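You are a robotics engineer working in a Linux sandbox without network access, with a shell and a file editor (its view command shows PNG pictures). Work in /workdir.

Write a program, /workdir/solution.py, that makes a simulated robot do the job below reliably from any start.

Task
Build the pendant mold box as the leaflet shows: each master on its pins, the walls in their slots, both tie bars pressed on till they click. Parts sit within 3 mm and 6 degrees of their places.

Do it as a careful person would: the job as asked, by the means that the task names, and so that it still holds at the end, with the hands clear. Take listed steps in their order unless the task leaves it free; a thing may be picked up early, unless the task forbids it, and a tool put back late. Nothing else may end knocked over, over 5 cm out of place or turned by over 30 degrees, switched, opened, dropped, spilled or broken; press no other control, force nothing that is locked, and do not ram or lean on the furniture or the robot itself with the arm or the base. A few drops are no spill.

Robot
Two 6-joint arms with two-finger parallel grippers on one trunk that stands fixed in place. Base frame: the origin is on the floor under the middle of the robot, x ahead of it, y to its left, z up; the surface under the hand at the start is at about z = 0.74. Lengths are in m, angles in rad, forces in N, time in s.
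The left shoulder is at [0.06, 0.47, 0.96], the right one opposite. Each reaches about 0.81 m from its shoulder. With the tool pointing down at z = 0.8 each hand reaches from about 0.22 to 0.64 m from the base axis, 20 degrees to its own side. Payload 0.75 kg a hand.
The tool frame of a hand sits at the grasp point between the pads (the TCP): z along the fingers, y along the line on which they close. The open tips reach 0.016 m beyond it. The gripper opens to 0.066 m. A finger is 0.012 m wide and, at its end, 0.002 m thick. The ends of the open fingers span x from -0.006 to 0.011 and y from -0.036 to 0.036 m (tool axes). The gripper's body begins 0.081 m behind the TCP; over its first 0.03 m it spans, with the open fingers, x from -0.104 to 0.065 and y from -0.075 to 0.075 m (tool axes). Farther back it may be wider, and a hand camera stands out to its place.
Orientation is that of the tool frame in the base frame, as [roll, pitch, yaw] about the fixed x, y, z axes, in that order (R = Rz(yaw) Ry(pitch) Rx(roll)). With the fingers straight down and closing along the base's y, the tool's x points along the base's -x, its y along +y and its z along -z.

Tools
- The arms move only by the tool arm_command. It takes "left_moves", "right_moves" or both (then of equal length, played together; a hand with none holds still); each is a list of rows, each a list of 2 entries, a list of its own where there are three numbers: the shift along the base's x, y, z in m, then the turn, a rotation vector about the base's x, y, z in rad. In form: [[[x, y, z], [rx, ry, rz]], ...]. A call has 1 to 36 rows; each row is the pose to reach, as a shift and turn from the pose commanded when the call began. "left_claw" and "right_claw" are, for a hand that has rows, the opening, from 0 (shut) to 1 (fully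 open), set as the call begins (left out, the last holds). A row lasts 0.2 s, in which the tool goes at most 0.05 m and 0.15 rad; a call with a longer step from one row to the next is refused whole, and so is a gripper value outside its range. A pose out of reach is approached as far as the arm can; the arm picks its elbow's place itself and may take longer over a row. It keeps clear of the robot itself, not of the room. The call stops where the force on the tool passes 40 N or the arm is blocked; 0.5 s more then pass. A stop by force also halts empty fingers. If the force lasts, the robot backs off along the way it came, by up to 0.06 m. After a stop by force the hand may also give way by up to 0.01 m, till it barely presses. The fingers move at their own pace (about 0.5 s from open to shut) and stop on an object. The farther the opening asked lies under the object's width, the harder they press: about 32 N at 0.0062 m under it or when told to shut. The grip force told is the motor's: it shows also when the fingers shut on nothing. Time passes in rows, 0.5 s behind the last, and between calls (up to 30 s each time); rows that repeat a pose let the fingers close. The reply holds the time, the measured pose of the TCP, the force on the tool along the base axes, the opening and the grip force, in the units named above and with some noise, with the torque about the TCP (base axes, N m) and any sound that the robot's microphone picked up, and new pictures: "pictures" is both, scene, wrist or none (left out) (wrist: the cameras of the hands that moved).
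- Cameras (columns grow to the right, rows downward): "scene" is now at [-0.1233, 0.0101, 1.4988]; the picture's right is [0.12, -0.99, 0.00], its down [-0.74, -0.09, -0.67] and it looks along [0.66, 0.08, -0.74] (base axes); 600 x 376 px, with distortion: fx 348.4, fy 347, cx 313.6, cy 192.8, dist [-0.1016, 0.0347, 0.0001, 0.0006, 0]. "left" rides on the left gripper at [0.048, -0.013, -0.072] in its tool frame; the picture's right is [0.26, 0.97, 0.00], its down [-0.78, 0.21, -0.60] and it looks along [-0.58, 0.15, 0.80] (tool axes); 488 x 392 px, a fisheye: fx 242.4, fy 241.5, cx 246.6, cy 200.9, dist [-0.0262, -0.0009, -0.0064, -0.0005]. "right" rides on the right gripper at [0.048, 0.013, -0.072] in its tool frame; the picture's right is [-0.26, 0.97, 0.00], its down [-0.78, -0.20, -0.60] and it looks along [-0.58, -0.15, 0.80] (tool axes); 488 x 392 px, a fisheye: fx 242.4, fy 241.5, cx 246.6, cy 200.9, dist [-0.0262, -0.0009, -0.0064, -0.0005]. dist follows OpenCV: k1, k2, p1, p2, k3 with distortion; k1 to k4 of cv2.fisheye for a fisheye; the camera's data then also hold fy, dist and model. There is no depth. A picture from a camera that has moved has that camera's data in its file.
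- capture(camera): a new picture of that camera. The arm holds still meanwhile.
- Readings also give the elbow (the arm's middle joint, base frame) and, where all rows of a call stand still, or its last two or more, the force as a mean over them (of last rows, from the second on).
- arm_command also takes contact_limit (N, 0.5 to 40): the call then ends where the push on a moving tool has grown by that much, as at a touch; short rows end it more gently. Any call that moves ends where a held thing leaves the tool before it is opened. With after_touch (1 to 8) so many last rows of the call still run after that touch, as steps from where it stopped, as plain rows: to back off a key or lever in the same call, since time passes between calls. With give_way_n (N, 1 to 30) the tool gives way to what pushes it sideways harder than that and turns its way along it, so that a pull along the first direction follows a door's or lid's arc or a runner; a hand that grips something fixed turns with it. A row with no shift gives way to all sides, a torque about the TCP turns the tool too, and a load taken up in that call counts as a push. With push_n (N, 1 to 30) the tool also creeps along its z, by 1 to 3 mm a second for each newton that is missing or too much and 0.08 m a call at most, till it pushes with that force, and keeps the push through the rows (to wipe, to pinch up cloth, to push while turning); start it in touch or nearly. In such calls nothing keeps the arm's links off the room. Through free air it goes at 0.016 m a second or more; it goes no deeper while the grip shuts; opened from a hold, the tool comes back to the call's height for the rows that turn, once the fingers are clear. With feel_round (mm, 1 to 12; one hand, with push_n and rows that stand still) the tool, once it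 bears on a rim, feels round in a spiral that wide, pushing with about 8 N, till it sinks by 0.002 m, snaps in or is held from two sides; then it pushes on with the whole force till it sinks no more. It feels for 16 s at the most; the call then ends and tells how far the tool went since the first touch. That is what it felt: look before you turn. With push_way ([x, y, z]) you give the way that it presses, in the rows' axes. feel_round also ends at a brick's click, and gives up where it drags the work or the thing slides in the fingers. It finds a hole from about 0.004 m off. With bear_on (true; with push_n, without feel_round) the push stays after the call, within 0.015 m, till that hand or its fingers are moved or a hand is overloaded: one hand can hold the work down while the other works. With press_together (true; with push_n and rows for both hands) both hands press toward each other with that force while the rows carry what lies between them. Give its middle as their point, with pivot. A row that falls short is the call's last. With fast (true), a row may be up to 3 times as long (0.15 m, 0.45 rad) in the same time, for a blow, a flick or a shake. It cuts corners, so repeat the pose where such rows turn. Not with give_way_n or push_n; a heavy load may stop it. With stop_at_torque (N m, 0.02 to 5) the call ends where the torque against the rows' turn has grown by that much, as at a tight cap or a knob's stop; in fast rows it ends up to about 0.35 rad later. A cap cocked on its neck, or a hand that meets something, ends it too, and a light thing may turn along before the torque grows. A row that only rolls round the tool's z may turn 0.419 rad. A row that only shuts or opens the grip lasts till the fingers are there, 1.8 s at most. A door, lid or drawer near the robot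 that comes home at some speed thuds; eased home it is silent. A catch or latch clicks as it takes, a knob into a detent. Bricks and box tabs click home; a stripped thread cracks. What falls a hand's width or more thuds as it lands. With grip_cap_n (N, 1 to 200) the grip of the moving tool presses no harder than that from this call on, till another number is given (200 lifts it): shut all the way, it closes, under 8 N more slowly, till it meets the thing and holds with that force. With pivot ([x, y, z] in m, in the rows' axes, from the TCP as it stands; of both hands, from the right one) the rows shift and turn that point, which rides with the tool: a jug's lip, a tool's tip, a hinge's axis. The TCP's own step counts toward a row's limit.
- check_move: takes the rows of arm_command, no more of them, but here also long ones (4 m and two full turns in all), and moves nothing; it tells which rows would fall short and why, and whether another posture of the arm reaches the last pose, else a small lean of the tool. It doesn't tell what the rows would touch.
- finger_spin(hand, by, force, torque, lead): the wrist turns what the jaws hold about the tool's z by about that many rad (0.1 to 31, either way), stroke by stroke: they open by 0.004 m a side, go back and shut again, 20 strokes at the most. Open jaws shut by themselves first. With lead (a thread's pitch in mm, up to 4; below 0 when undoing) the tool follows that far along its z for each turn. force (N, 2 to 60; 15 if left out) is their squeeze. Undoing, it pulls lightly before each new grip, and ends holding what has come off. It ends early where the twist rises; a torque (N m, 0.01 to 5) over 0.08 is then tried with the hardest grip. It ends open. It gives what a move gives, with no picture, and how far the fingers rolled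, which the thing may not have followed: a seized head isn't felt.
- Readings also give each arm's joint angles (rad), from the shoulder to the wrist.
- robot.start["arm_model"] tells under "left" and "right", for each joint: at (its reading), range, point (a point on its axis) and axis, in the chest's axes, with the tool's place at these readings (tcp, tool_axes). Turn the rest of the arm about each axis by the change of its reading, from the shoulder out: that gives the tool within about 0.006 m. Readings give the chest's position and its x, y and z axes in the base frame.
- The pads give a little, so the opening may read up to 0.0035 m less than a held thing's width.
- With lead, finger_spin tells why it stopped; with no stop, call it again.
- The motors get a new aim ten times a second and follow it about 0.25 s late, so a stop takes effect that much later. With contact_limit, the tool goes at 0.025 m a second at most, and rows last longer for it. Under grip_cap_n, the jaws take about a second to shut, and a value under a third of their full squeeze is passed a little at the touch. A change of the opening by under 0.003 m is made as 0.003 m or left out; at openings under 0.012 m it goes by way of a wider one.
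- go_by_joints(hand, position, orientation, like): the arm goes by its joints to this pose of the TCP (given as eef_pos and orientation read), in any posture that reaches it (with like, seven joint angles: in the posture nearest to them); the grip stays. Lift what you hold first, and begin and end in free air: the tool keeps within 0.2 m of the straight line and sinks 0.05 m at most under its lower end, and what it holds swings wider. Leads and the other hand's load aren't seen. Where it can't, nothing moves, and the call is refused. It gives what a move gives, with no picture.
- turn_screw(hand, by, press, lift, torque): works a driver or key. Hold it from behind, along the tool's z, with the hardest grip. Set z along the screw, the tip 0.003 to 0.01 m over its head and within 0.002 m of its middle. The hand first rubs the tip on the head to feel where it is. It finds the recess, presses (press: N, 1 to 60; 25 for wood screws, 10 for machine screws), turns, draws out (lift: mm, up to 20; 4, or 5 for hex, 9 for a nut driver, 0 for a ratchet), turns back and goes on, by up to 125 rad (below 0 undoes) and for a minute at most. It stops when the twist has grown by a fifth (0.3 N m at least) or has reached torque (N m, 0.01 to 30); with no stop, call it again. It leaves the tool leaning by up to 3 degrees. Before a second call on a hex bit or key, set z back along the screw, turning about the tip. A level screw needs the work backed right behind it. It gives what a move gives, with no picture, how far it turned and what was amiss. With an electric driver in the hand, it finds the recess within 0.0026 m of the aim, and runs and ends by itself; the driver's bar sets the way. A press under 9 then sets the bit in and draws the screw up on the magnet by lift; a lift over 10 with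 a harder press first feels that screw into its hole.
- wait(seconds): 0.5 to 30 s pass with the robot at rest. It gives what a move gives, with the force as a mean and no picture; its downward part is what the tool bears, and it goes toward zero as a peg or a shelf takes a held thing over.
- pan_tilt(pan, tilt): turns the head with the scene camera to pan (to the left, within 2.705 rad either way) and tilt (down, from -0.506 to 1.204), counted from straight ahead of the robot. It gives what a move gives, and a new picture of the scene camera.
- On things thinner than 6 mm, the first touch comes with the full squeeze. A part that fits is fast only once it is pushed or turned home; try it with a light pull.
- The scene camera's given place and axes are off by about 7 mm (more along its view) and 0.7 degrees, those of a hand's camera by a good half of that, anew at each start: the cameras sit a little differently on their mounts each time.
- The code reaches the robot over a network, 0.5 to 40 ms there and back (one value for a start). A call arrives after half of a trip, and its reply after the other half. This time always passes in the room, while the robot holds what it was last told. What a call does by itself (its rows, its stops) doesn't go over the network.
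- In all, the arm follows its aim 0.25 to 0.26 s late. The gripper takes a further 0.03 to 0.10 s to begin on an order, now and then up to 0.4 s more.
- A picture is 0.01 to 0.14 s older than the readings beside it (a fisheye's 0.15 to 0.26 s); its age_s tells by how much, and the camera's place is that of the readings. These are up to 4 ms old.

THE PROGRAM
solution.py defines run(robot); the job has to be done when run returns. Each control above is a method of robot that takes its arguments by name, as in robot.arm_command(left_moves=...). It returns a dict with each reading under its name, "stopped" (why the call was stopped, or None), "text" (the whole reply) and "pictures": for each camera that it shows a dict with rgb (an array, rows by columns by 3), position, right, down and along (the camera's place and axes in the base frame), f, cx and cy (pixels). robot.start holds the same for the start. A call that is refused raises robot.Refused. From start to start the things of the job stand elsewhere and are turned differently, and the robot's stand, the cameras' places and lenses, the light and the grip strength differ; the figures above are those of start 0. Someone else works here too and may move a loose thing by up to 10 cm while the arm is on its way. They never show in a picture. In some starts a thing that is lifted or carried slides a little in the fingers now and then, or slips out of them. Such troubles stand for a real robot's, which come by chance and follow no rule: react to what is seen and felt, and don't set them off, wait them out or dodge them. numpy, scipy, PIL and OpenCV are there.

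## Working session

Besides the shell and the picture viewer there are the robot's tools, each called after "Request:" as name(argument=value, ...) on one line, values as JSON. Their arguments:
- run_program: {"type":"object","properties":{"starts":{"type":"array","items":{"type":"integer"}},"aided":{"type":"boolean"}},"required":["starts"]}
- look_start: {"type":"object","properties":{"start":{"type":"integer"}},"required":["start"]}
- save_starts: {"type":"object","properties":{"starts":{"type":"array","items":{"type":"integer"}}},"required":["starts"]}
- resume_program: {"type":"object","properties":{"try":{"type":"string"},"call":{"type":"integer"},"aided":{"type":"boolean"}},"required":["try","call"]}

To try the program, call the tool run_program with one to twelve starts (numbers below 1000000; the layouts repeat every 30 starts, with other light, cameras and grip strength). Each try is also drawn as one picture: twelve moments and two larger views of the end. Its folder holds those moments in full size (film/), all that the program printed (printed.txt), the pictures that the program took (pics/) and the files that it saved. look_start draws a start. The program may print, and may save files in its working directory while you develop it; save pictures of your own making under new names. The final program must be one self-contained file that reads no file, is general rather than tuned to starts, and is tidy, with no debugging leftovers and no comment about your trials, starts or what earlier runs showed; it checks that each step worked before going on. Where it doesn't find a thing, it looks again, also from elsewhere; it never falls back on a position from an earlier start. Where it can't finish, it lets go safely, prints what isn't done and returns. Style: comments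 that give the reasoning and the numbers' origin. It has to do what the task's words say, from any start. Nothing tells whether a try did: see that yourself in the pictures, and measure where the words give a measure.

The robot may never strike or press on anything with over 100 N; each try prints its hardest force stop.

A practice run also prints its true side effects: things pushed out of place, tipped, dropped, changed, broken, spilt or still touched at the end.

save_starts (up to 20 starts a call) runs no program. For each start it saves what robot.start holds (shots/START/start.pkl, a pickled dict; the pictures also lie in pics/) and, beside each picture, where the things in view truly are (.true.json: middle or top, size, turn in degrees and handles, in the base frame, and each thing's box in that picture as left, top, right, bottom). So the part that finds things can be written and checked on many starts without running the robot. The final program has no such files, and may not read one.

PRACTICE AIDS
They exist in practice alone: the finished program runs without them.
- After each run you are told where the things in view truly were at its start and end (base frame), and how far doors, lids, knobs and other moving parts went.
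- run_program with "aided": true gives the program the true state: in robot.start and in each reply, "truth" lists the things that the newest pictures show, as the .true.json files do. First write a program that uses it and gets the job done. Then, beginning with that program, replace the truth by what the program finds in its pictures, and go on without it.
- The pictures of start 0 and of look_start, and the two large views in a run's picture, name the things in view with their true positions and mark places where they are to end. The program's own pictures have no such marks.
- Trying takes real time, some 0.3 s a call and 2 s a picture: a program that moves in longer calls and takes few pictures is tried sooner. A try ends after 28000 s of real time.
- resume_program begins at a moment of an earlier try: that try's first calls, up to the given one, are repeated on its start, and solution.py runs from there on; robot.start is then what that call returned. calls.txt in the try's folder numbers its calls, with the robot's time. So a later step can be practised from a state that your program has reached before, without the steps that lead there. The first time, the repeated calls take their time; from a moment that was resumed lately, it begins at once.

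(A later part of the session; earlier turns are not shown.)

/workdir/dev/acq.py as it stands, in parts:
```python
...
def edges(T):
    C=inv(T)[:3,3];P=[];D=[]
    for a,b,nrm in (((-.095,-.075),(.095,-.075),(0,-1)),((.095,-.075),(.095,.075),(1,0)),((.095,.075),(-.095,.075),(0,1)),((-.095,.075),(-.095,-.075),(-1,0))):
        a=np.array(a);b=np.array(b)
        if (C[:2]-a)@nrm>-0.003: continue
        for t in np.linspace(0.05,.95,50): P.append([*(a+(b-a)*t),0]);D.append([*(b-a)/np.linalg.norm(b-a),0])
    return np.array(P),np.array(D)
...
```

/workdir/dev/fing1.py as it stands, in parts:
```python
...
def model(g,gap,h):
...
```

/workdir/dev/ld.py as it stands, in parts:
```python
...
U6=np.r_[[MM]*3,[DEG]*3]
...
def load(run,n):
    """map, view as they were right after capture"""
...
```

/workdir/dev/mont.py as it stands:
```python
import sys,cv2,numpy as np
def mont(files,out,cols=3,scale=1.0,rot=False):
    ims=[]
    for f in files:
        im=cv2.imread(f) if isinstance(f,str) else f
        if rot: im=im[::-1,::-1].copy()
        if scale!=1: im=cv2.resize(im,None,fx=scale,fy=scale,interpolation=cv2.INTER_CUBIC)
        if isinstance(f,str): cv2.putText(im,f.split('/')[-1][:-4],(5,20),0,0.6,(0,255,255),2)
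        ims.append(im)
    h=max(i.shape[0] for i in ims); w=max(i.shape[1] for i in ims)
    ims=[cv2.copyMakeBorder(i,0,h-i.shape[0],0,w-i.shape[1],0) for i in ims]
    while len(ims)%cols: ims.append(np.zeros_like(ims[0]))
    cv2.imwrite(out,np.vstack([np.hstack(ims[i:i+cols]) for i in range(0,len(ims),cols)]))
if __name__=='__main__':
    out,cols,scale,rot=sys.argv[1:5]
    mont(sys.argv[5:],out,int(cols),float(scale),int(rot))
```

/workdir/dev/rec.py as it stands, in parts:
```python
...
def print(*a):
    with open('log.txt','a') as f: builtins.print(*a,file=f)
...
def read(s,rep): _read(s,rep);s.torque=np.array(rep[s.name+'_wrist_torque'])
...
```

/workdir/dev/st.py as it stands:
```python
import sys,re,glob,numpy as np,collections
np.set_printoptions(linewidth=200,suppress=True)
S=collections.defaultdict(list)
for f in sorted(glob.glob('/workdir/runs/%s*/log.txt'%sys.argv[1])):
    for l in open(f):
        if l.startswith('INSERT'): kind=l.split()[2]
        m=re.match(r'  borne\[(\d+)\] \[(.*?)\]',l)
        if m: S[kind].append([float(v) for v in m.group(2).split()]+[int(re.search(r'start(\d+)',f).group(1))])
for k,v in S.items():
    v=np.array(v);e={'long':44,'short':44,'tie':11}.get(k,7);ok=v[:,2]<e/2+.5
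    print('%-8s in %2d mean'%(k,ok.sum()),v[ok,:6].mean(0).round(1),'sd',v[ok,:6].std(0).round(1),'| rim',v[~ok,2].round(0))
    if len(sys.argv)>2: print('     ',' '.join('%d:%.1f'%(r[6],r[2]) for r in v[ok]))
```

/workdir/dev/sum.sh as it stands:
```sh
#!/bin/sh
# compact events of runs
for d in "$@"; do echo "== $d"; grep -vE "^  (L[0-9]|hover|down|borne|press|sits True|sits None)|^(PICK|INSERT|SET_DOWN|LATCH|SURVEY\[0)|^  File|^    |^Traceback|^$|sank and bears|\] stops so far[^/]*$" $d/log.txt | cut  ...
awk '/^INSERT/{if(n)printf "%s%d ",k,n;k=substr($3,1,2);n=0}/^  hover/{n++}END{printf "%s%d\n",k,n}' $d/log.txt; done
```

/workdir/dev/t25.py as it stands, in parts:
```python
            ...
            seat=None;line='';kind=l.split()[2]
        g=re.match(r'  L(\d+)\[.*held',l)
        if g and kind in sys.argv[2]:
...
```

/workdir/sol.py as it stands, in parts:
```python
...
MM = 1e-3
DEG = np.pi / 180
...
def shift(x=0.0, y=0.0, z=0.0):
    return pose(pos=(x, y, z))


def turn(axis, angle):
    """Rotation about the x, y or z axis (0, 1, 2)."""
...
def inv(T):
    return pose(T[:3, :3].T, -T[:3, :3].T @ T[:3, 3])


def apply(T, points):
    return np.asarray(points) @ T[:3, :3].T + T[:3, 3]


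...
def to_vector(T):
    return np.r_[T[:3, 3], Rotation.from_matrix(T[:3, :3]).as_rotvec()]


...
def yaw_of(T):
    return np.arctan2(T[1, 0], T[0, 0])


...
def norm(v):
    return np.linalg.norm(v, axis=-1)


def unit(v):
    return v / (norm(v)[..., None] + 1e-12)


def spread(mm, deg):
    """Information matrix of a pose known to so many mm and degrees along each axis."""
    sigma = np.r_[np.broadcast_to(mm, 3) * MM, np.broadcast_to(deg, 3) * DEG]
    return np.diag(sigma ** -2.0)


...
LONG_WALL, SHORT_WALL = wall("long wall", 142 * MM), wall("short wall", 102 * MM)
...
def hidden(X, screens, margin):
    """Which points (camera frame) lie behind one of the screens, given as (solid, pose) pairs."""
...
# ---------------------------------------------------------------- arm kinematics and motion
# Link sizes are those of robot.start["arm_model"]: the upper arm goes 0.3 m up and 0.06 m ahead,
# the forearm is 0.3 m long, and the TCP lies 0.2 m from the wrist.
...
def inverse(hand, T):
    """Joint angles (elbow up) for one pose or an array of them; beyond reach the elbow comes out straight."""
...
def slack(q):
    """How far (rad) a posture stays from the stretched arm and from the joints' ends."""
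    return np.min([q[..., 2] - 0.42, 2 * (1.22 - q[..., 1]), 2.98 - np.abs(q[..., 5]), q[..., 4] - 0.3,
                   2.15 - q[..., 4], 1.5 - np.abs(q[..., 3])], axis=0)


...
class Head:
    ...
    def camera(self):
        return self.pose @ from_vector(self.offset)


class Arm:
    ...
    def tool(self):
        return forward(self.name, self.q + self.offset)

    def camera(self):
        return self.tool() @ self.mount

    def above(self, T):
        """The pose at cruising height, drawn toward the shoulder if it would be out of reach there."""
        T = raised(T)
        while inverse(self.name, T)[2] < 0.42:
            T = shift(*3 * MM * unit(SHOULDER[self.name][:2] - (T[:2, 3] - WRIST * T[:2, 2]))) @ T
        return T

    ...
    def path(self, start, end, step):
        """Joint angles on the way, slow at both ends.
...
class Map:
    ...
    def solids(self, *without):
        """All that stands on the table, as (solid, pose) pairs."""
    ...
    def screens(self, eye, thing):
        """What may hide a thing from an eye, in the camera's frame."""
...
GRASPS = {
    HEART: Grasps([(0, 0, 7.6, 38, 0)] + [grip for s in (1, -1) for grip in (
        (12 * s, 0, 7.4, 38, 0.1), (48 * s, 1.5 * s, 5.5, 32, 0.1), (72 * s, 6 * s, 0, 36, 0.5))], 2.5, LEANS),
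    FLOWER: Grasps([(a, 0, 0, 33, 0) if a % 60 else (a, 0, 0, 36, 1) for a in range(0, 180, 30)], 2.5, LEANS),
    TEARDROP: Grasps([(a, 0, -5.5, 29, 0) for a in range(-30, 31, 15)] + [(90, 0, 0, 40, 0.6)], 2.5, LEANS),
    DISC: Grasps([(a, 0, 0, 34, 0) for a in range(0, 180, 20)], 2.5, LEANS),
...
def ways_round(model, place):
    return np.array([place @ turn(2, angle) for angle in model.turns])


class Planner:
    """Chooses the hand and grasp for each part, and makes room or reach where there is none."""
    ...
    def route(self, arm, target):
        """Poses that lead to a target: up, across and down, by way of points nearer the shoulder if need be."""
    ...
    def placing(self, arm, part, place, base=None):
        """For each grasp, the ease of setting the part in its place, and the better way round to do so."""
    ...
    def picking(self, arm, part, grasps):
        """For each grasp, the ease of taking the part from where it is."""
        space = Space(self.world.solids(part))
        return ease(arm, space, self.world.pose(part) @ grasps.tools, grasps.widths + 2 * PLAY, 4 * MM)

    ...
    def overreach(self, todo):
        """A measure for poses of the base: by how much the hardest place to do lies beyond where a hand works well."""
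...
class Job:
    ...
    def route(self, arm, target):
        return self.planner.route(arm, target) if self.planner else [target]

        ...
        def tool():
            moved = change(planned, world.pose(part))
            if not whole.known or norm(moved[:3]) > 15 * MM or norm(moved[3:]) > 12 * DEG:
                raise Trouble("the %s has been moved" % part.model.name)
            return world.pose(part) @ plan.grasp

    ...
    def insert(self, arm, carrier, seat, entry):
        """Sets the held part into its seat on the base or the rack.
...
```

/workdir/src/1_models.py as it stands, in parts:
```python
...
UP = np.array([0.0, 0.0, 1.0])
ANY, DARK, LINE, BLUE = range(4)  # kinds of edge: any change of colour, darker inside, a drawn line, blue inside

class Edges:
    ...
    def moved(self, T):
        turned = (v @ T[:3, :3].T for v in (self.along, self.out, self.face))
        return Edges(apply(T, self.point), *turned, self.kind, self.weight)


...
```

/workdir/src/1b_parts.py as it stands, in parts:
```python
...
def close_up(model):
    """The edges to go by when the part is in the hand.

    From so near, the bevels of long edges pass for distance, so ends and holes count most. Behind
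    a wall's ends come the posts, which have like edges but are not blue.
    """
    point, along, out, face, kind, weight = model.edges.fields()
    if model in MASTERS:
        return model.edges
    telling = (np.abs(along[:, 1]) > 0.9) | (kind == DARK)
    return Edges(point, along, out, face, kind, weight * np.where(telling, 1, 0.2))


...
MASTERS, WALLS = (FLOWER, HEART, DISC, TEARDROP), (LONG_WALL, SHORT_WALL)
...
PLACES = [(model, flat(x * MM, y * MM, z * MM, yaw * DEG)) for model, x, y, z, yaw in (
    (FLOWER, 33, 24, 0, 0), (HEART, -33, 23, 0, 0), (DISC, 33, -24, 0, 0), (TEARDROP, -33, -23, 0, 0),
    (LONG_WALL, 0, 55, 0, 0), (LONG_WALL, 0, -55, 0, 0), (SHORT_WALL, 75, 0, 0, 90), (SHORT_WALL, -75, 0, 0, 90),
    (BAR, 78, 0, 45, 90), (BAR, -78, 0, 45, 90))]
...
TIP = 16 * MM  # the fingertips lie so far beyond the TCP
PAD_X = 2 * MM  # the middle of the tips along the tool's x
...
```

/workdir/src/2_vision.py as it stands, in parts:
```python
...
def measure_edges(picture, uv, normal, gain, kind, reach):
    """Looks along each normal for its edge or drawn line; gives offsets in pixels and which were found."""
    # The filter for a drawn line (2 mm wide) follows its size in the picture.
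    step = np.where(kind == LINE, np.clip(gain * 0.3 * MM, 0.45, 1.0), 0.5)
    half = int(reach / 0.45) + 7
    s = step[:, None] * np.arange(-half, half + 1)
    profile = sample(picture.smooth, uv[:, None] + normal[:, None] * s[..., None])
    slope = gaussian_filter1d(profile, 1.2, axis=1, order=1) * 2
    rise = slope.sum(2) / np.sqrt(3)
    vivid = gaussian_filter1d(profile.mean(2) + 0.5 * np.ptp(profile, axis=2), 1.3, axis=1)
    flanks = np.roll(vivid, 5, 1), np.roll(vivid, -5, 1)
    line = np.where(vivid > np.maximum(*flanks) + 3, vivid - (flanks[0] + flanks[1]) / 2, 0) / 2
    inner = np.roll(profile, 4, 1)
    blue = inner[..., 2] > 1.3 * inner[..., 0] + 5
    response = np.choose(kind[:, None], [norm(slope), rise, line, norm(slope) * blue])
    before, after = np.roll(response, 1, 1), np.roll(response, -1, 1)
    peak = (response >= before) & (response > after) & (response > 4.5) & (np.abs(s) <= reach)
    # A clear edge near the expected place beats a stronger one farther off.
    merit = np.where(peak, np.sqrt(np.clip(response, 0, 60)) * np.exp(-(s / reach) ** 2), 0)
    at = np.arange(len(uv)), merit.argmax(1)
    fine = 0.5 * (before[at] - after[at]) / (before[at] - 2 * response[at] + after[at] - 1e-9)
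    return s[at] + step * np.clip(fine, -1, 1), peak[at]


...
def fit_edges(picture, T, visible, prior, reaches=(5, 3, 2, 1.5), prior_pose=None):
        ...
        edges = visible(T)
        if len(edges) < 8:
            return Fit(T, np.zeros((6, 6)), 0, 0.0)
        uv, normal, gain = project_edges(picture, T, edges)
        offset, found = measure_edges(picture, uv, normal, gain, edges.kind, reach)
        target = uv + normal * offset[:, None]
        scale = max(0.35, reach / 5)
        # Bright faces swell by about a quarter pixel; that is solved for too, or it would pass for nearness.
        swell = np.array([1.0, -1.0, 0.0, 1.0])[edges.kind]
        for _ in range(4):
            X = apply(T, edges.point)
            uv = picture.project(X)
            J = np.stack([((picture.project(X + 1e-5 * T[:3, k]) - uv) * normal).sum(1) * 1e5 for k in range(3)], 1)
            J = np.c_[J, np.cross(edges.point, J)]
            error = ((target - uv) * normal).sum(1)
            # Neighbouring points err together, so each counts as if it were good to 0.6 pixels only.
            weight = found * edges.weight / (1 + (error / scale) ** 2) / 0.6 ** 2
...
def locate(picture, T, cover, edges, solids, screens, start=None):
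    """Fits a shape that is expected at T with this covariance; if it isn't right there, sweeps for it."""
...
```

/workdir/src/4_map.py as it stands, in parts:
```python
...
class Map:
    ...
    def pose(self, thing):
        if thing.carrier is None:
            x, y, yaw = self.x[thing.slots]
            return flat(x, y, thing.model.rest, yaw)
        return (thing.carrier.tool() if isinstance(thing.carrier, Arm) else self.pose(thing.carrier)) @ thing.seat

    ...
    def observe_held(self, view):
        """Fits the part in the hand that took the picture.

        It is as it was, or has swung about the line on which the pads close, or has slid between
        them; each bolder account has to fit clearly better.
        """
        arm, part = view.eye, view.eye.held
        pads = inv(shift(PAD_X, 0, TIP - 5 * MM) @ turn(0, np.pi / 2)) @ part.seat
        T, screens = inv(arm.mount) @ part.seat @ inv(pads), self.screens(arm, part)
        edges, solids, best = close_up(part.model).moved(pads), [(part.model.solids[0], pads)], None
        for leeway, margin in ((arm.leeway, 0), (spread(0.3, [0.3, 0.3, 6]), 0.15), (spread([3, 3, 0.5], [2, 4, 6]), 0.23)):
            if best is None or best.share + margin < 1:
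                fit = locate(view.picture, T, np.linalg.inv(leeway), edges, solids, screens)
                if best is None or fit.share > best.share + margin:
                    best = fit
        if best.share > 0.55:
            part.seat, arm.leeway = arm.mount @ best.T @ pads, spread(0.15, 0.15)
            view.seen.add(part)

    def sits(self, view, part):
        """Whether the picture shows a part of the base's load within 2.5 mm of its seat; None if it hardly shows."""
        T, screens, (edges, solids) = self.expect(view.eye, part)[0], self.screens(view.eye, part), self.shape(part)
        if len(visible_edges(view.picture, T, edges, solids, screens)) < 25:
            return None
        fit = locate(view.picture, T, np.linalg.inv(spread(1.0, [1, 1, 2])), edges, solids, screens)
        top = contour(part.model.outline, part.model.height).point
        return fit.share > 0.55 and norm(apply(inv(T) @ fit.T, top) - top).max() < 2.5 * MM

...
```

```bash
cd /workdir; W=130 dev/sum.sh runs/019_start{7,8,10,13,15,18}; python dev/st.py 019;  sed -n '/INSERT.*disc/,/TROUBLE/p' runs/019_start11/log.txt | grep -v down | sed 's/seen.*held/held/; s/| base.*//' | cut -c1-110 | head -48
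```

```text
== runs/019_start7
DRAG[16] left base at [0.603 0.157] merit 1.0 lean 0 width 20
DRAG[32] left base at [0.576 0.175] merit 1.0 lean 9 width 20
   [338] heard: snap | -
   [355] left hand out of reach, approached as far as the arm can: row 9 (row 9: the arm would meet the robot's body; short by 0.0
TROUBLE[355] the left arm was stopped on its way
DELIVER[356] left tie bar
   [401] heard: snap | -
fl1 he1 di1 te1 lo2 lo1 sh1 sh1 ti1 ti1
== runs/019_start8
DRAG[40] left base at [0.545 0.03 ] merit 0.2 lean 0 width 20
TROUBLE[236] a pose is out of the left arm's reach
DELIVER[237] left long wall
   [406] heard: snap | -
  sits False tie b n270 sh0.90 m5 d[0.  0.4 1.9 0.2 1.  0.1]
   [453] heard: snap | -
fl1 he1 di1 te1 lo3 lo1 lo3 sh1 sh1 ti1 ti2
== runs/019_start10
DRAG[13] right base at [ 0.466 -0.06 ] merit 1.3 lean 0 width 20
DRAG[156] right base at [ 0.399 -0.063] merit 1.6 lean 0 width 20
DRAG[171] right base at [ 0.387 -0.067] merit 1.6 lean 0 width 20
DRAG[183] right base at [ 0.375 -0.07 ] merit 1.7 lean 0 width 20
DRAG[195] right base at [ 0.371 -0.07 ] merit 1.7 lean 0 width 20
DRAG[207] right base at [ 0.368 -0.071] merit 1.7 lean 0 width 20
TROUBLE[251] a pose is out of the right arm's reach
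DRAG[281] right base at [ 0.359 -0.075] merit 0.6 lean 0 width 20
   [510] heard: snap | -
   [546] heard: snap | -
fl1 he1 di1 te1 lo1 lo1 lo1 sh4 sh3 ti1 ti1
== runs/019_start13
TROUBLE[18] the disc master was not where it was expected
SURVEY[19] ['disc master']
DRAG[21] left base at [0.527 0.098] merit 1.1 lean 0 width 20
   [377] stopped in row 8 (left hand): the held thing left the tool; the commanded pose is now the measured one | S
TROUBLE[377] the left arm was stopped on its way
   [415] heard: snap | -
  sits False tie b n281 sh0.86 m4 d[ 0.3  0.5  0.8 -0.1  1.6 -0.2]
   [481] heard: snap | -
L7[18] LOST disc  n10 sh0.06 m2 d[-0.;fl1 he1 di1 te2 lo4 lo1 sh3 sh3 ti1 ti2
== runs/019_start15
DRAG[13] left base at [0.519 0.09 ] merit 1.1 lean 0 width 20
  sits False long  n47 sh0.85 m13 d[-1.1 -2.9  0.8  1.5 -0.9  0.4]
TROUBLE[313] the short wall was not where it was expected
DELIVER[314] left short wall
  sits False short n12 sh0.40 m0 d[-0.   0.  -0.2  0.1  0.1 -0.5]
does not sit short wall
  sits False tie b n270 sh0.92 m5 d[-0.1  0.1  2.  -0.4 -0.9  0.1]
   [405] heard: snap | -
   [462] heard: snap | -
fl1 he1 di1 te3 lo2 lo3 sh2 sh1 ti4 ti1
== runs/019_start18
   [21] stopped in row 12 (right hand): the held thing left the tool; the commanded pose is now the measured one | S
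TROUBLE[21] the right arm was stopped on its way
TROUBLE[61] the heart master was not where it was expected
DELIVER[61] right heart master
   [348] heard: snap | -
   [406] heard: snap | -
fl1 he1 di1 te1 lo6 lo1 sh1 sh1 ti1 ti1
flower   in 12 mean [ 0.5 -0.  -0.7  0.1 -0.2 -0. ] sd [0.4 0.7 0.4 0.3 0.3 0.1] | rim []
heart    in 12 mean [ 0.5  0.2 -1.2  0.1 -0.2  0. ] sd [0.6 0.8 0.5 0.2 0.2 0.2] | rim [5. 6. 5.]
disc     in 11 mean [ 0.9  0.3 -1.4  0.1 -0.3 -0. ] sd [0.7 0.7 0.5 0.3 0.3 0.2] | rim [6. 6. 6. 6. 6. 4.]
teardrop in 11 mean [ 1.  -0.1 -0.6 -0.1 -0.2 -0.1] sd [1.2 0.9 1.5 0.3 0.3 0.2] | rim [5. 5. 5.]
long     in 19 mean [ 0.3 -0.1  0.2 -0.1 -0.2 -0.1] sd [0.4 0.7 1.9 0.3 0.2 0.1] | rim [38. 44. 44. 43. 42. 44. 43. 43. 44. 44. 43. 26. 26. 44.]
short    in 13 mean [ 0.9 -0.1 -0.4 -0.2 -0.5 -0. ] sd [0.5 0.7 2.4 0.3 0.4 0.2] | rim [41. 40. 37. 44. 40. 43. 42. 42. 42.]
tie      in 12 mean [ 0.4  0.2  1.7  0.1 -0.2 -0.1] sd [0.8 0.6 1.  0.2 0.3 0.1] | rim [ 9.  8. 10. 12. 10.]
INSERT[92] right disc master
  L28[98] r 0.2s held disc  sh0.88 d[-0.1 -0.1 -0.   0.  -0.  -0. ] 
  L29[100] r 0.3s held disc  sh0.94 d[-0.1 -0.   0.   0.  -0.  -0.1] 
  L30[104] r 0.1s held disc  sh0.96 d[ 0.   0.   0.   0.  -0.  -0.1] 
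  hover[104] [ 0.8  0.7 10.8  0.2 -0.3  0.1] lag0.0 F[ 0.  1. -1.] gap32.8
  L31[108] r 0.1s held disc  sh0.98 d[ 0.   0.   0.   0.   0.  -0.1] 
  borne[108] [ 2.6  3.3  6.4  1.2 -0.9  0.2] lag10.2 F[-1. -1.  7.] gap32.8
  L32[110] r 0.1s held disc  sh0.95 d[-0.   0.  -0.   0.  -0.  -0.1] 
  L33[114] r 0.1s held disc  sh0.95 d[-0.  -0.   0.   0.  -0.  -0.1] 
  hover[114] [-0.6 -1.5 10.2 -0.2  0.1 -0.1] lag0.0 F[ 1.  2. -1.] gap32.8
  L34[119] r 0.1s held disc  sh0.97 d[ 0. -0.  0.  0. -0. -0.] 
  borne[119] [ 4.   5.3  6.3  1.3 -0.9 -0.1] lag13.8 F[-4. -5.  9.] gap32.8
  L35[121] r 0.1s held disc  sh0.95 d[ 0.  0.  0.  0. -0. -0.] 
  L36[126] r 0.2s held disc  sh0.96 d[-0.  0.  0.  0. -0. -0.] 
  hover[126] [-1.6  0.   9.5 -0.2  0.1 -0. ] lag0.0 F[ 1.  2. -1.] gap33.0
  L37[131] r 0.1s held disc  sh0.97 d[ 0.  0. -0.  0. -0. -0.] 
  borne[131] [ 2.2  4.9  6.5  1.2 -0.9  0.1] lag14.6 F[-1. -0.  7.] gap33.0
  L38[133] r 0.1s held disc  sh0.95 d[-0. -0.  0.  0. -0. -0.] 
  L39[138] r 0.1s held disc  sh0.95 d[ 0.  0. -0.  0. -0. -0.] 
  L40[141] r 0.1s held disc  sh0.96 d[ 0. -0.  0.  0. -0. -0.] 
  hover[141] [-0.2 -0.6 12.7  0.2  0.   0.1] lag0.0 F[ 2.  4. -1.] gap33.0
  L41[145] r 0.1s held disc  sh0.95 d[ 0.  0. -0.  0.  0. -0.] 
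  borne[145] [ 2.4  2.9  6.5  1.2 -0.7  0.1] lag11.4 F[-4. -4.  6.] gap33.0
  L42[147] r 0.1s held disc  sh0.96 d[-0. -0. -0.  0. -0. -0.] 
  L43[152] r 0.1s held disc  sh0.97 d[ 0.  0.  0.  0. -0. -0.] 
  hover[152] [ 1.2  1.7 11.4  0.4 -0.2 -0.2] lag0.0 F[ 1.  2. -1.] gap33.0
  L44[155] r 0.1s held disc  sh0.97 d[ 0. -0. -0.  0. -0. -0.] 
  borne[155] [ 3.1  4.5  6.4  1.  -0.7  0.3] lag6.2 F[1. 1. 6.] gap33.0
  L45[157] r 0.1s held disc  sh0.97 d[-0.  0.  0.  0. -0. -0.] 
  L46[162] r 0.1s held disc  sh0.99 d[ 0.  -0.   0.1  0.  -0.  -0. ] 
  hover[162] [-0.6 -0.  10.  -0.1 -0.   0.1] lag0.0 F[ 0.  0. -1.] gap33.0
  L47[166] r 0.2s held disc  sh0.87 d[-0.1 -0.   0.2  0.1 -0.  -0. ] 
  borne[166] [ 0.1  0.3  4.5  0.  -0.1 -0.1] lag8.7 F[-3. -5.  7.] gap33.0
  L48[168] r 0.4s held disc  sh0.21/0.86 d[-0.6 -0.   0.   1.8  1.5  0. ] 
  L49[173] r 0.1s held disc  sh0.00/0.00/0.00 d[ 0.  0.  0. -0.  0.  0.] 
TROUBLE[173] the disc master was not where it was expected
INSERT[174] right disc master
  L50[179] r 0.2s held disc  sh0.00/0.00/0.00 d[ 0.  0.  0. -0.  0.  0.] 
TROUBLE[179] the disc master was not where it was expected
INSERT[179] right disc master
  L51[182] r 0.2s held disc  sh0.00/0.00/0.00 d[ 0.  0.  0. -0.  0.  0.] 
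TROUBLE[182] the disc master was not where it was expected
INSERT[182] right disc master
  L52[184] r 0.1s held disc  sh0.00/0.00/0.00 d[ 0.  0.  0. -0.  0.  0.] 
TROUBLE[184] the disc master was not where it was expected
INSERT[184] right disc master
  L53[189] r 0.2s held disc  sh0.00/0.00/0.00 d[ 0.  0.  0. -0.  0.  0.] 
TROUBLE[189] the disc master was not where it was expected
```

```bash
cd /workdir; sed -n '/INSERT.*disc/,/TROUBLE/p' runs/019_start11/log.txt | grep -E "down|hover|borne" | cut -c1-100 | head -22; python dev/mont.py v/a.png 3 .62 0 runs/019_start11/look0{47,48,49}.jpg; cat dev/t18.py; grep -B3 -A1 -m1 "out of the right" runs/019_start19/log.txt | cut -c1-150;  grep -B3 -A1 -m1 "out of the right" runs/019_start10/log.txt | cut -c1-150; grep -B3 -A1 "robot's body" runs/019_start7/log.txt | cut -c1-350
```

```text
  hover[104] [ 0.8  0.7 10.8  0.2 -0.3  0.1] lag0.0 F[ 0.  1. -1.] gap32.8
  down[105] [ 1.5  1.4  8.6  0.6 -0.5  0.1] lag4.5 F[-1. -2.  0.] gap32.8
  down[106] [ 2.   2.1  6.5  0.9 -0.8  0.1] lag6.3 F[-0. -1.  6.] gap32.8
  down[107] [ 2.9  3.1  6.3  1.1 -1.   0.2] lag10.2 F[-1. -1.  7.] gap32.8
  borne[108] [ 2.6  3.3  6.4  1.2 -0.9  0.2] lag10.2 F[-1. -1.  7.] gap32.8
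  hover[114] [-0.6 -1.5 10.2 -0.2  0.1 -0.1] lag0.0 F[ 1.  2. -1.] gap32.8
  down[115] [ 0.1  0.   6.   0.  -0.1 -0.1] lag2.0 F[-2. -4.  0.] gap32.8
  down[116] [ 1.6  2.1  6.1  0.5 -0.5 -0.1] lag6.0 F[-4. -5.  3.] gap32.8
  down[117] [ 2.8  3.8  6.1  1.  -0.8 -0. ] lag9.9 F[-3. -4.  5.] gap32.8
  down[118] [ 3.4  4.7  6.   1.1 -0.9  0. ] lag13.8 F[-4. -5.  9.] gap32.8
  borne[119] [ 4.   5.3  6.3  1.3 -0.9 -0.1] lag13.8 F[-4. -5.  9.] gap32.8
  hover[126] [-1.6  0.   9.5 -0.2  0.1 -0. ] lag0.0 F[ 1.  2. -1.] gap33.0
  down[127] [ 0.4  1.4  9.1  0.3 -0.5 -0. ] lag5.1 F[-1. -2. -0.] gap33.0
  down[128] [ 1.   2.3  6.8  0.6 -0.6  0.1] lag6.7 F[-3. -4.  2.] gap33.0
  down[129] [ 1.3  2.8  6.8  0.8 -0.7  0. ] lag10.7 F[-2. -3.  5.] gap33.0
  down[130] [ 2.3  4.7  6.8  1.2 -1.   0.2] lag14.6 F[-1. -0.  7.] gap33.0
  borne[131] [ 2.2  4.9  6.5  1.2 -0.9  0.1] lag14.6 F[-1. -0.  7.] gap33.0
  hover[141] [-0.2 -0.6 12.7  0.2  0.   0.1] lag0.0 F[ 2.  4. -1.] gap33.0
  down[142] [ 0.3  0.   8.   0.3 -0.1  0.1] lag4.0 F[-3. -5.  1.] gap33.0
  down[143] [ 1.4  2.2  7.7  1.  -0.4  0.2] lag7.5 F[-1. -1.  3.] gap33.0
  down[144] [ 1.8  2.6  7.6  1.1 -0.6  0.1] lag11.4 F[-4. -4.  6.] gap33.0
  borne[145] [ 2.4  2.9  6.5  1.2 -0.7  0.1] lag11.4 F[-4. -4.  6.] gap33.0
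import sys;sys.path.insert(0,'/workdir/dev')
from ld import *
C=pickle.load(open('/workdir/runs/%s/calls.pkl'%sys.argv[1],'rb'))
a,b=int(sys.argv[2]),int(sys.argv[3])
for n,name,r,cmd,rd,F,tq,sag,band,gap,o in C:
    if a<=n<=b:
        q=inverse(name,rd);qc=inverse(name,cmd)
        print(n,name[0],int(r),rd[:3,3].round(4),'cmd-rd',(change(rd,cmd)/U6).round(1),'dq',((qc-q)*1e3).round(0),'F',F.round(0),'sag',(sag[:3]/MM).round(1),'slack %.2f'%slack(q))
  L64[212] r 0.7s seen:ra | 
  L65[216] r 1.1s seen:ra,sh | held short sh0.78/0.75 d[ 1.8 -0.1 -1.4 -0.1  0.   0. ]
INSERT[216] right short wall
TROUBLE[216] a pose is out of the right arm's reach
DELIVER[216] right short wall
  down[248] [-0.6  0.  -0.2  0.   0.1 -0.4] lag2.5 F[-2. -3.  2.] gap3.7
  down[249] [-0.3  0.2 -1.1 -0.   0.2 -0.3] lag5.5 F[-0.  0.  9.] gap3.7
  borne[249] [-0.3  0.2 -1.1 -0.   0.2 -0.3] lag5.5 F[-0.  0.  9.] gap3.7
TROUBLE[251] a pose is out of the right arm's reach
PICK[252] right long wall at [ 0.388 -0.122] merit 4.0 lean 0 width 5
  L94[352] l 1.7s seen:ba,ti | held tie b sh0.62/0.39/0.82 d[ 0.5  0.8  2.1 -0.1  0.   0.2] | base n359 sh0.90 m2 d[-0.3  1.1 -0.2 -0.1 -0.8  0. ]
SET_DOWN[352] left tie bar
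  L95[354] l 1.2s seen:ti | held tie b sh0.61/0.61/0.83 d[ 0.1  0.1  0.  -0.   0.  -0.1]
   [355] left hand out of reach, approached as far as the arm can: row 9 (row 9: the arm would meet the robot's body; short by 0.009 m and 0.0 rad) | -
TROUBLE[355] the left arm was stopped on its way
```

View /workdir/v/a.png

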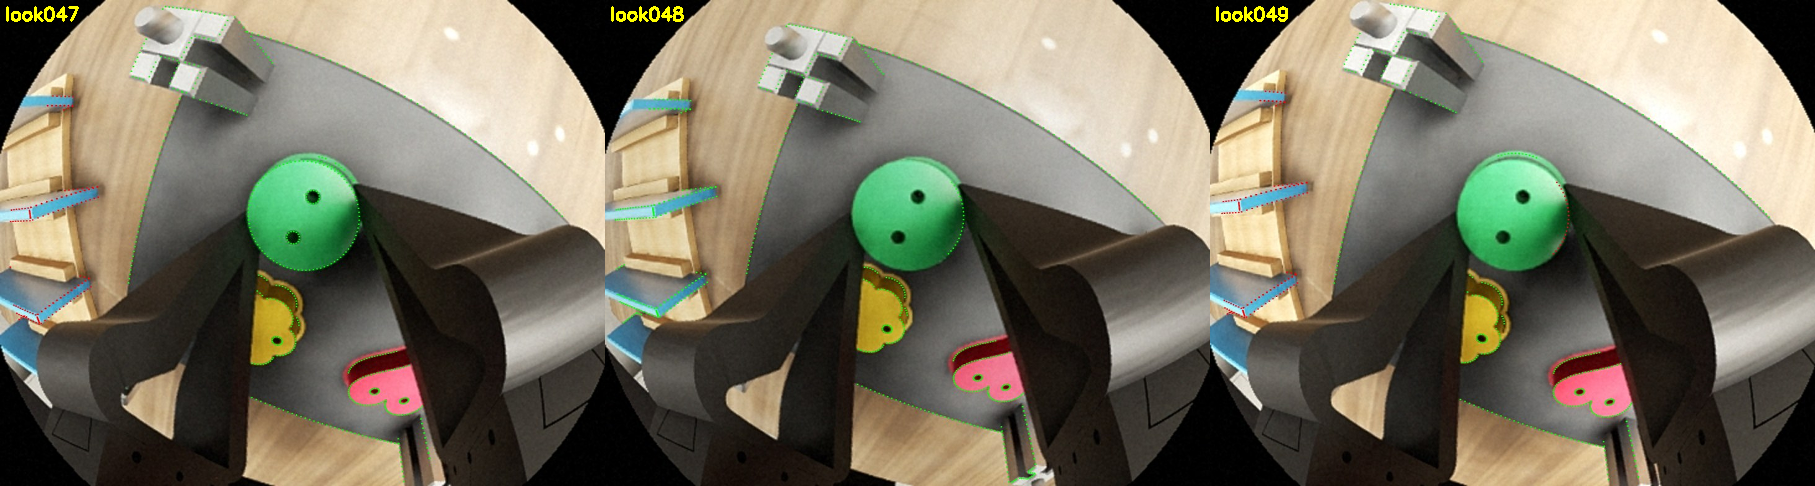

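```bash
cd /workdir; cat > /tmp/d.py <<'E'
import sys;sys.path.insert(0,'/workdir/dev')
from ld import *
for n in (47,48,49):
    m,v=load('019_start11',n);arm=v.eye;part=arm.held;T=inv(arm.mount)@part.seat;X=apply(T,part.model.edges.point)
    print(n,arm.gap,to_vector(part.seat)/U6,[(i,int(hidden(X,[s],1.2*MM).sum()),len(s[0].points)) for i,s in enumerate(m.screens(arm,part)) if hidden(X,[s],1.2*MM).any()],len(X),hidden(X,[(part.model.solids[0],T)],-.6*MM).sum(), ((unit(X) * (part.model.edges.face @ T[:3, :3].T)).sum(1) < -0.04).sum())
    for i,(s,S) in enumerate(m.screens(arm,part)):
        if hidden(X,[(s,S)],1.2*MM).sum()>60: print(i,(arm.camera()@S)[:3,3],s.points.min(0),s.points.max(0))
E
python /tmp/d.py; python dev/t18.py 019_start11 100 119 | cut -c1-170
```

```text
47 0.033 [   0.70035583    0.01639916   18.65106783 -155.32913452   73.63636726  -24.99787633] [(27, 4, 10)] 206 55 129
48 0.033 [   0.74955064    0.08988149   18.42076091 -155.28603985   73.57829966  -25.01683014] [] 206 65 129
49 0.033 [   0.39387079    0.58098193   18.28405043 -153.93847886   72.96561278  -28.01094832] [] 206 185 118
101 r 1 [0.4307 0.0521 0.784 ] cmd-rd [ 3.3  5.9 16.6  1.8 -1.1 -0.1] dq [  0. -22.  -5.   1.  -9.   3.] F [-2. -2.  1.] sag [-1.3 -1.9 -3.4] slack 0.26
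102 r 1 [0.429  0.0509 0.7804] cmd-rd [ 4.6  6.9 19.6  1.9 -1.4 -0.1] dq [  1. -23. -12.  -3.  -6.   4.] F [-0.  0. -0.] sag [-0.9 -1.7 -2.8] slack 0.26
103 r 1 [0.4306 0.0522 0.7825] cmd-rd [ 3.3  5.9 18.3  1.7 -0.9 -0.1] dq [  0. -22. -12.   2.   1.   2.] F [ 0.  1. -1.] sag [-1.2 -2.  -3.6] slack 0.26
105 r 1 [0.4312 0.0528 0.7802] cmd-rd [ 2.5  5.4  8.9  1.2 -0.5 -0.3] dq [  1.  -1. -24.   3.   3.   4.] F [-1. -2.  0.] sag [-1.  -1.9 -3.7] slack 0.26
106 r 1 [0.4316 0.0535 0.778 ] cmd-rd [ 1.7  3.6  5.5  0.6 -0.2 -0.3] dq [  0.   4. -25.   3.  11.   3.] F [-0. -1.  6.] sag [-1.  -1.9 -3.7] slack 0.26
107 r 1 [0.4324 0.0544 0.7778] cmd-rd [ 0.9  2.7  1.6  0.4  0.  -0.3] dq [  1.   9. -23.   3.  10.   5.] F [-1. -1.  7.] sag [-1.  -1.9 -3.7] slack 0.26
109 r 1 [0.4312 0.0519 0.7801] cmd-rd [ 6.4 10.4 32.8  3.2 -1.9 -0. ] dq [  0. -42. -15.   2.  -9.   1.] F [ 0.  0. -2.] sag [-1.  -1.9 -3.7] slack 0.26
111 r 1 [0.429  0.0496 0.7803] cmd-rd [ 5.2  8.2 20.8  2.2 -1.3 -0.4] dq [  0. -19. -25.  -1.  -0.   7.] F [-1. -2.  1.] sag [-1.  -1.9 -3.7] slack 0.25
112 r 1 [0.4302 0.0524 0.7841] cmd-rd [ 4.5  6.4 18.2  1.7 -1.4 -0.2] dq [  1. -19. -16.  -6.  -2.   6.] F [-0.  2. -1.] sag [-1.5 -2.9 -4.9] slack 0.26
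113 r 1 [0.4304 0.0508 0.7824] cmd-rd [ 4.2  7.7 19.4  1.9 -1.2 -0.1] dq [  1. -17. -24.   0.   3.   3.] F [ 1.  2. -1.] sag [-1.5 -2.6 -4.4] slack 0.26
115 r 1 [0.431  0.0522 0.7782] cmd-rd [ 4.4  7.3 12.4  1.8 -1.1 -0.1] dq [  1.  -5. -25.  -0.  -6.   3.] F [-2. -4.  0.] sag [-1.5 -2.8 -4.6] slack 0.26
116 r 1 [0.4323 0.0542 0.7782] cmd-rd [ 2.4  4.4  6.7  1.  -0.5 -0.1] dq [  0.  -1. -16.   2.  -2.   2.] F [-4. -5.  3.] sag [-1.5 -2.8 -4.6] slack 0.26
117 r 1 [0.4334 0.0557 0.7781] cmd-rd [ 1.3  2.9  2.8  0.6 -0.2 -0.2] dq [  0.   4. -16.   1.   2.   3.] F [-3. -4.  5.] sag [-1.5 -2.8 -4.6] slack 0.26
118 r 1 [0.4339 0.0566 0.778 ] cmd-rd [ 0.8  2.  -1.1  0.4 -0.1 -0.2] dq [  0.   8. -11.   1.  -4.   4.] F [-4. -5.  9.] sag [-1.5 -2.8 -4.6] slack 0.26
```

```bash
cd /workdir; python - <<'E'
s=open('src/4_map.py').read()
a=s.index("        pads = inv(shift(PAD_X");b=s.index("    def sits(")
s=s[:a]+'''        pads = shift(PAD_X, 0, TIP - 5 * MM) @ turn(0, np.pi / 2)
        seat, screens = inv(pads) @ part.seat, self.screens(arm, part)
        edges, solids = close_up(part.model).moved(seat), [(part.model.solids[0], seat)]
        # A wall's end hardly shows against another wall, whose own edges may then pass for a slide.
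        accounts = ((arm.leeway, 0), (spread(0.3, [0.3, 0.3, 6]), 0.15),
                    (spread([3, 3, 0.5], [2, 4, 6]), 0.35 if part.model in WALLS else 0.25))
        merit, best = -1, None
        for leeway, penalty in accounts:
            if merit < 1 - penalty:
                fit = locate(view.picture, inv(arm.mount) @ pads, np.linalg.inv(leeway), edges, solids, screens)
                merit, best = max((merit, best), (fit.share - penalty, fit), key=lambda entry: entry[0])
        if best.share > 0.5:
            part.seat, arm.leeway = arm.mount @ best.T @ seat, spread(0.15, 0.15)
            view.seen.add(part)

'''+s[b:]
open('src/4_map.py','w').write(s)
s=open('src/2_vision.py').read()
s=s.replace("""    inner = np.roll(profile, 4, 1)
    blue = inner[..., 2] > 1.3 * inner[..., 0] + 5
    response = np.choose(kind[:, None], [norm(slope), rise, line, norm(slope) * blue])
""","""    response = np.choose(kind[:, None], [norm(slope), rise, line])
""").replace("[1.0, -1.0, 0.0, 1.0]","[1.0, -1.0, 0.0]")
open('src/2_vision.py','w').write(s)
s=open('src/1_models.py').read()
s=s.replace("ANY, DARK, LINE, BLUE = range(4)  # kinds of edge: any change of colour, darker inside, a drawn line, blue inside","ANY, DARK, LINE = range(3)  # kinds of edge: any change of colour, darker inside, a drawn line")
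open('src/1_models.py','w').write(s)
s=open('src/1b_parts.py').read()
s=s.replace("""    \"\"\"The edges to go by when the part is in the hand.

    From so near, the bevels of long edges pass for distance, so ends and holes count most. Behind
    a wall's ends come the posts, which have like edges but are not blue.
    \"\"\"
""","""    \"\"\"The edges to go by in the hand. So near, the bevels of long edges pass for distance: ends and holes count most.\"\"\"
""")
open('src/1b_parts.py','w').write(s)
E
./build.sh dev/rec.py; cat > /tmp/d.py <<'E'
import sys;sys.path.insert(0,'/workdir/dev')
from ld import *
def sl(q): return np.array([q[2]-.42,2*(1.22-q[1]),2.98-abs(q[5]),q[4]-.3,2.15-q[4],1.5-abs(q[3])]).round(2)
m,v=load('019_start19',65);arm=v.eye;pl=Planner(m);part=arm.held
print('now',inverse('right',arm.tool()).round(2),sl(inverse('right',arm.tool())),arm.tool()[:3,3])
for k in (6,7):
  for seat in ways_round(*PLACES[k]):
    T=m.pose(m.base)@seat@inv(part.seat);print(k,sl(inverse('right',T)))
    if slack(inverse('right',T))>0:
        for S in pl.route(arm,arm.above(T)): print('    ',S[:3,3].round(3),sl(inverse('right',S)))
E
python /tmp/d.py; python dev/t18.py 019_start10 248 252 | cut -c1-170; grep -B2 -A3 "SET_DOWN.352" runs/019_start7/log.txt | cut -c1-100; python dev/t18.py 019_start7 353 356 | cut -c1-170;  python dev/mont.py v/a.png 3 .62 0 runs/019_start7/look09{3,5,6}.jpg; grep -B8 -m1 "out of the left" runs/019_start8/log.txt | cut -c1-150
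```

```text
now [ 1.08  1.11  0.35  0.25  1.3  -0.59] [-0.07  0.23  2.39  1.    0.85  1.25] [0.33134893 0.14146602 0.89480804]
6 [1.03 1.   2.28 0.29 1.56 1.15]
     [0.331 0.141 0.895] [-0.07  0.23  2.39  1.    0.85  1.25]
     [ 0.392 -0.007  0.89 ] [0.96 1.31 2.38 0.5  1.35 1.23]
     [ 0.392 -0.007  0.89 ] [0.96 1.31 2.38 0.5  1.35 1.23]
6 [-0.22 -0.26  0.18  1.72  0.13  1.35]
7 [1.26 1.23 2.72 0.12 1.73 1.35]
     [0.331 0.141 0.895] [-0.07  0.23  2.39  1.    0.85  1.25]
     [ 0.473 -0.133  0.89 ] [1.2  1.58 2.77 0.35 1.5  1.4 ]
     [ 0.473 -0.133  0.89 ] [1.2  1.58 2.77 0.35 1.5  1.4 ]
7 [-0.22 -0.26 -0.06  1.74  0.11  1.45]
248 r 1 [ 0.4149 -0.1075  0.794 ] cmd-rd [ 3.   2.6  4.1  0.8 -0.9  0.1] dq [ 0. -6. -7. -1. -6. -2.] F [-2. -3.  2.] sag [-1.2 -1.1 -5.2] slack 0.09
249 r 1 [ 0.4153 -0.1072  0.793 ] cmd-rd [ 2.6  2.3  1.1  0.8 -1.  -0. ] dq [  0.  -8.   7.  -1. -20.  -1.] F [-0.  0.  9.] sag [-1.2 -1.1 -5.2] slack 0.09
250 r 1 [ 0.4156 -0.1067  0.7961] cmd-rd [ 4.2  3.7 11.3  1.4 -1.5 -0.3] dq [ -1. -27.   7.   2. -15.   3.] F [-1. -1.  2.] sag [-1.2 -1.1 -5.2] slack 0.09
251 r 1 [ 0.4164 -0.1056  0.7939] cmd-rd [ 3.4  2.6 13.5  1.1 -1.1 -0.3] dq [ -1. -28.   4.   2.  -3.   3.] F [ 3.  4. -0.] sag [-1.2 -1.1 -5.2] slack 0.09
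252 r 1 [ 0.418  -0.104   0.8935] cmd-rd [ 1.6  1.6  9.1  1.  -1.1 -0.4] dq [ -1. -25.  11.   2. -13.   5.] F [-4. -4. -1.] sag [-1.2 -1.1 -5.2] slack -0.00
  L93[345] l 0.1s seen:ti | 
  L94[352] l 1.7s seen:ba,ti | held tie b sh0.62/0.39/0.82 d[ 0.5  0.8  2.1 -0.1  0.   0.2] | base n
SET_DOWN[352] left tie bar
  L95[354] l 1.2s seen:ti | held tie b sh0.61/0.61/0.83 d[ 0.1  0.1  0.  -0.   0.  -0.1]
   [355] left hand out of reach, approached as far as the arm can: row 9 (row 9: the arm would meet 
TROUBLE[355] the left arm was stopped on its way
353 l 1 [0.3328 0.0677 0.9089] cmd-rd [ 1.  -3.2 11.  -1.5 -0.8  0.1] dq [ -2. -18.  -6.   6.  -1.  -8.] F [-0.  0. -1.] sag [-1.3  0.5 -6.6] slack 0.74
355 l 0 [0.3289 0.0694 0.8089] cmd-rd [0. 0. 0. 0. 0. 0.] dq [0. 0. 0. 0. 0. 0.] F [-0. -1.  1.] sag [-0.4  1.  -3.6] slack 0.56
356 l 1 [0.3308 0.0668 0.906 ] cmd-rd [ 0.5 -1.4 11.  -1.2 -0.5  0. ] dq [ -0. -22.  -3.  -1.   2.   0.] F [ 0. -0. -1.] sag [-0.4  1.  -3.6] slack 0.73
  hover[229] [ 1.   1.  49.   0.1 -0.   0.2] lag0.0 F[-2.  1. -0.] gap3.9
  down[230] [-0.2 -0.3 42.1 -0.4 -0.1 -0. ] lag0.6 F[ 3. -3. -0.] gap3.9
  down[231] [ 0.4  0.3 37.9 -0.3 -0.2  0.1] lag0.5 F[-1.  1.  1.] gap3.9
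  L71[232] l 0.6s seen:ba,lo,ti | held long  sh0.78/0.79 d[-0. -0.  0. -0. -0.  0.] | base n752 sh0.92 m0 d[ 0.2 -0.  -0.  -0.1 -0.1 -0.1]
  down[233] [ 0.3  1.1 32.2 -0.5  0.1  0.1] lag3.7 F[-1.  3.  4.] gap3.9
  down[234] [ 0.5  2.1 26.5 -0.5  0.2  0. ] lag6.9 F[-3.  5. 11.] gap3.9
  borne[234] [ 0.5  2.1 26.5 -0.5  0.2  0. ] lag6.9 F[-3.  5. 11.] gap3.9
  L72[236] l 0.7s seen:ba,lo,ti | held long  sh0.26/0.78 d[-3.2 -0.   3.  -0.   6.6 -0. ] | base n800 sh0.93 m1 d[-0.1 -0.2  0.5  0.  -0.1 -0.1]
TROUBLE[236] a pose is out of the left arm's reach
```

View /workdir/v/a.png

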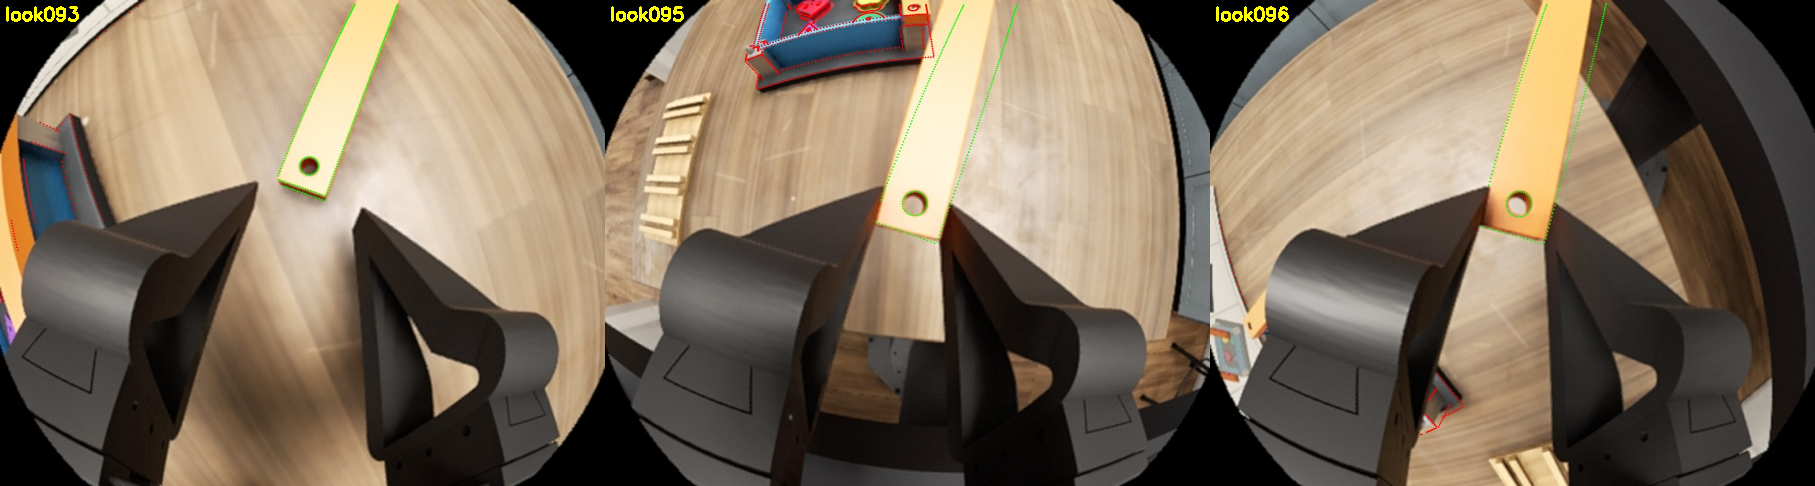

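```bash
cd /workdir; grep -B2 "DRAG.156" runs/019_start10/log.txt | cut -c1-100; grep -E "^PICK.*wall" runs/019_start10/log.txt; cat > /tmp/d.py <<'E'
import sys,re;sys.path.insert(0,'/workdir/dev')
from ld import *
t=open('/workdir/runs/019_start10/log.txt').read();n=int(re.findall(r'  L(\d+)\[',t[:t.index('DRAG[156')])[-1])
m,v=load('019_start10',n);pl=Planner(m);print(m.pose(m.base)[:3,3],yaw_of(m.pose(m.base))/DEG,pl.overreach([4,5,6,7,8,9])(m.pose(m.base)[None]))
g=GRASPS[LONG_WALL];np.set_printoptions(precision=1,linewidth=250)
for arm in pl.arms:
    for w in m.load(m.rack):
        if w.model is LONG_WALL: p=pl.picking(arm,w,g);print(arm.name,'pick',m.pose(w)[:2,3].round(3).tolist(),{int(i):round(float(p[i]),1) for i in np.nonzero(p>-20)[0]} if (p>-20).sum()<15 else (p>-20).sum())
    for k in (4,5):
        p=pl.placing(arm,w if w.model is LONG_WALL else m.load(m.rack)[0],PLACES[k][1])[0];print(arm.name,k,{int(i):round(float(p[i]),1) for i in np.nonzero(p>-20)[0]} if (p>-20).sum()<15 else np.nonzero(p<-20)[0])
print(pickle.load(open('/workdir/shots/0/start.pkl','rb'))['arm_model']['left']['joints'] if 0 else [j['range'] for j in pickle.load(open('/workdir/shots/0/start.pkl','rb'))['arm_model']['left']['joints']])
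E
python /tmp/d.py
```

```text
  L45[156] r 0.6s seen:ba,ti,ti | 
  sits True teard n109 sh0.93 m4 d[ 0.1 -1.3 -1.  -0.9  0.3  0.6]
DRAG[156] right base at [ 0.399 -0.063] merit 1.6 lean 0 width 20
PICK[219] right long wall at [0.333 0.173] merit -1.2 lean 26 width 5
PICK[252] right long wall at [ 0.388 -0.122] merit 4.0 lean 0 width 5
PICK[295] left long wall at [0.237 0.203] merit 3.0 lean 9 width 5
PICK[333] left short wall at [0.285 0.186] merit 3.8 lean 9 width 5
PICK[410] left short wall at [0.377 0.156] merit 4.0 lean 0 width 5
[ 0.39938008 -0.06297075  0.756     ] 30.9192324294192 [-0.00537309]
left pick [0.238, 0.204] 38
left pick [0.334, 0.174] 56
left 4 [20 55]
left 5 {}
right pick [0.238, 0.204] {}
right pick [0.334, 0.174] {7: 1.6, 21: 1.9}
right 4 [20 55]
right 5 [ 6  7 20 21 28 41 42 55]Traceback (most recent call last):
  File "/tmp/d.py", line 11, in <module>
    print(pickle.load(open('/workdir/shots/0/start.pkl','rb'))['arm_model']['left']['joints'] if 0 else [j['range'] for j in pickle.load(open('/workdir/shots/0/start.pkl','rb'))['arm_model']['left']['joints']])
                                                                                                                             ~~~~~~~~~~~~~~~~~~~~~~~~~~~~~~~~~~~~~~~~~~~~~~~~~~~~~~~~~~~~~~~~~~~~~~~~~^^^^^^^^^^
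KeyError: 'joints'
```

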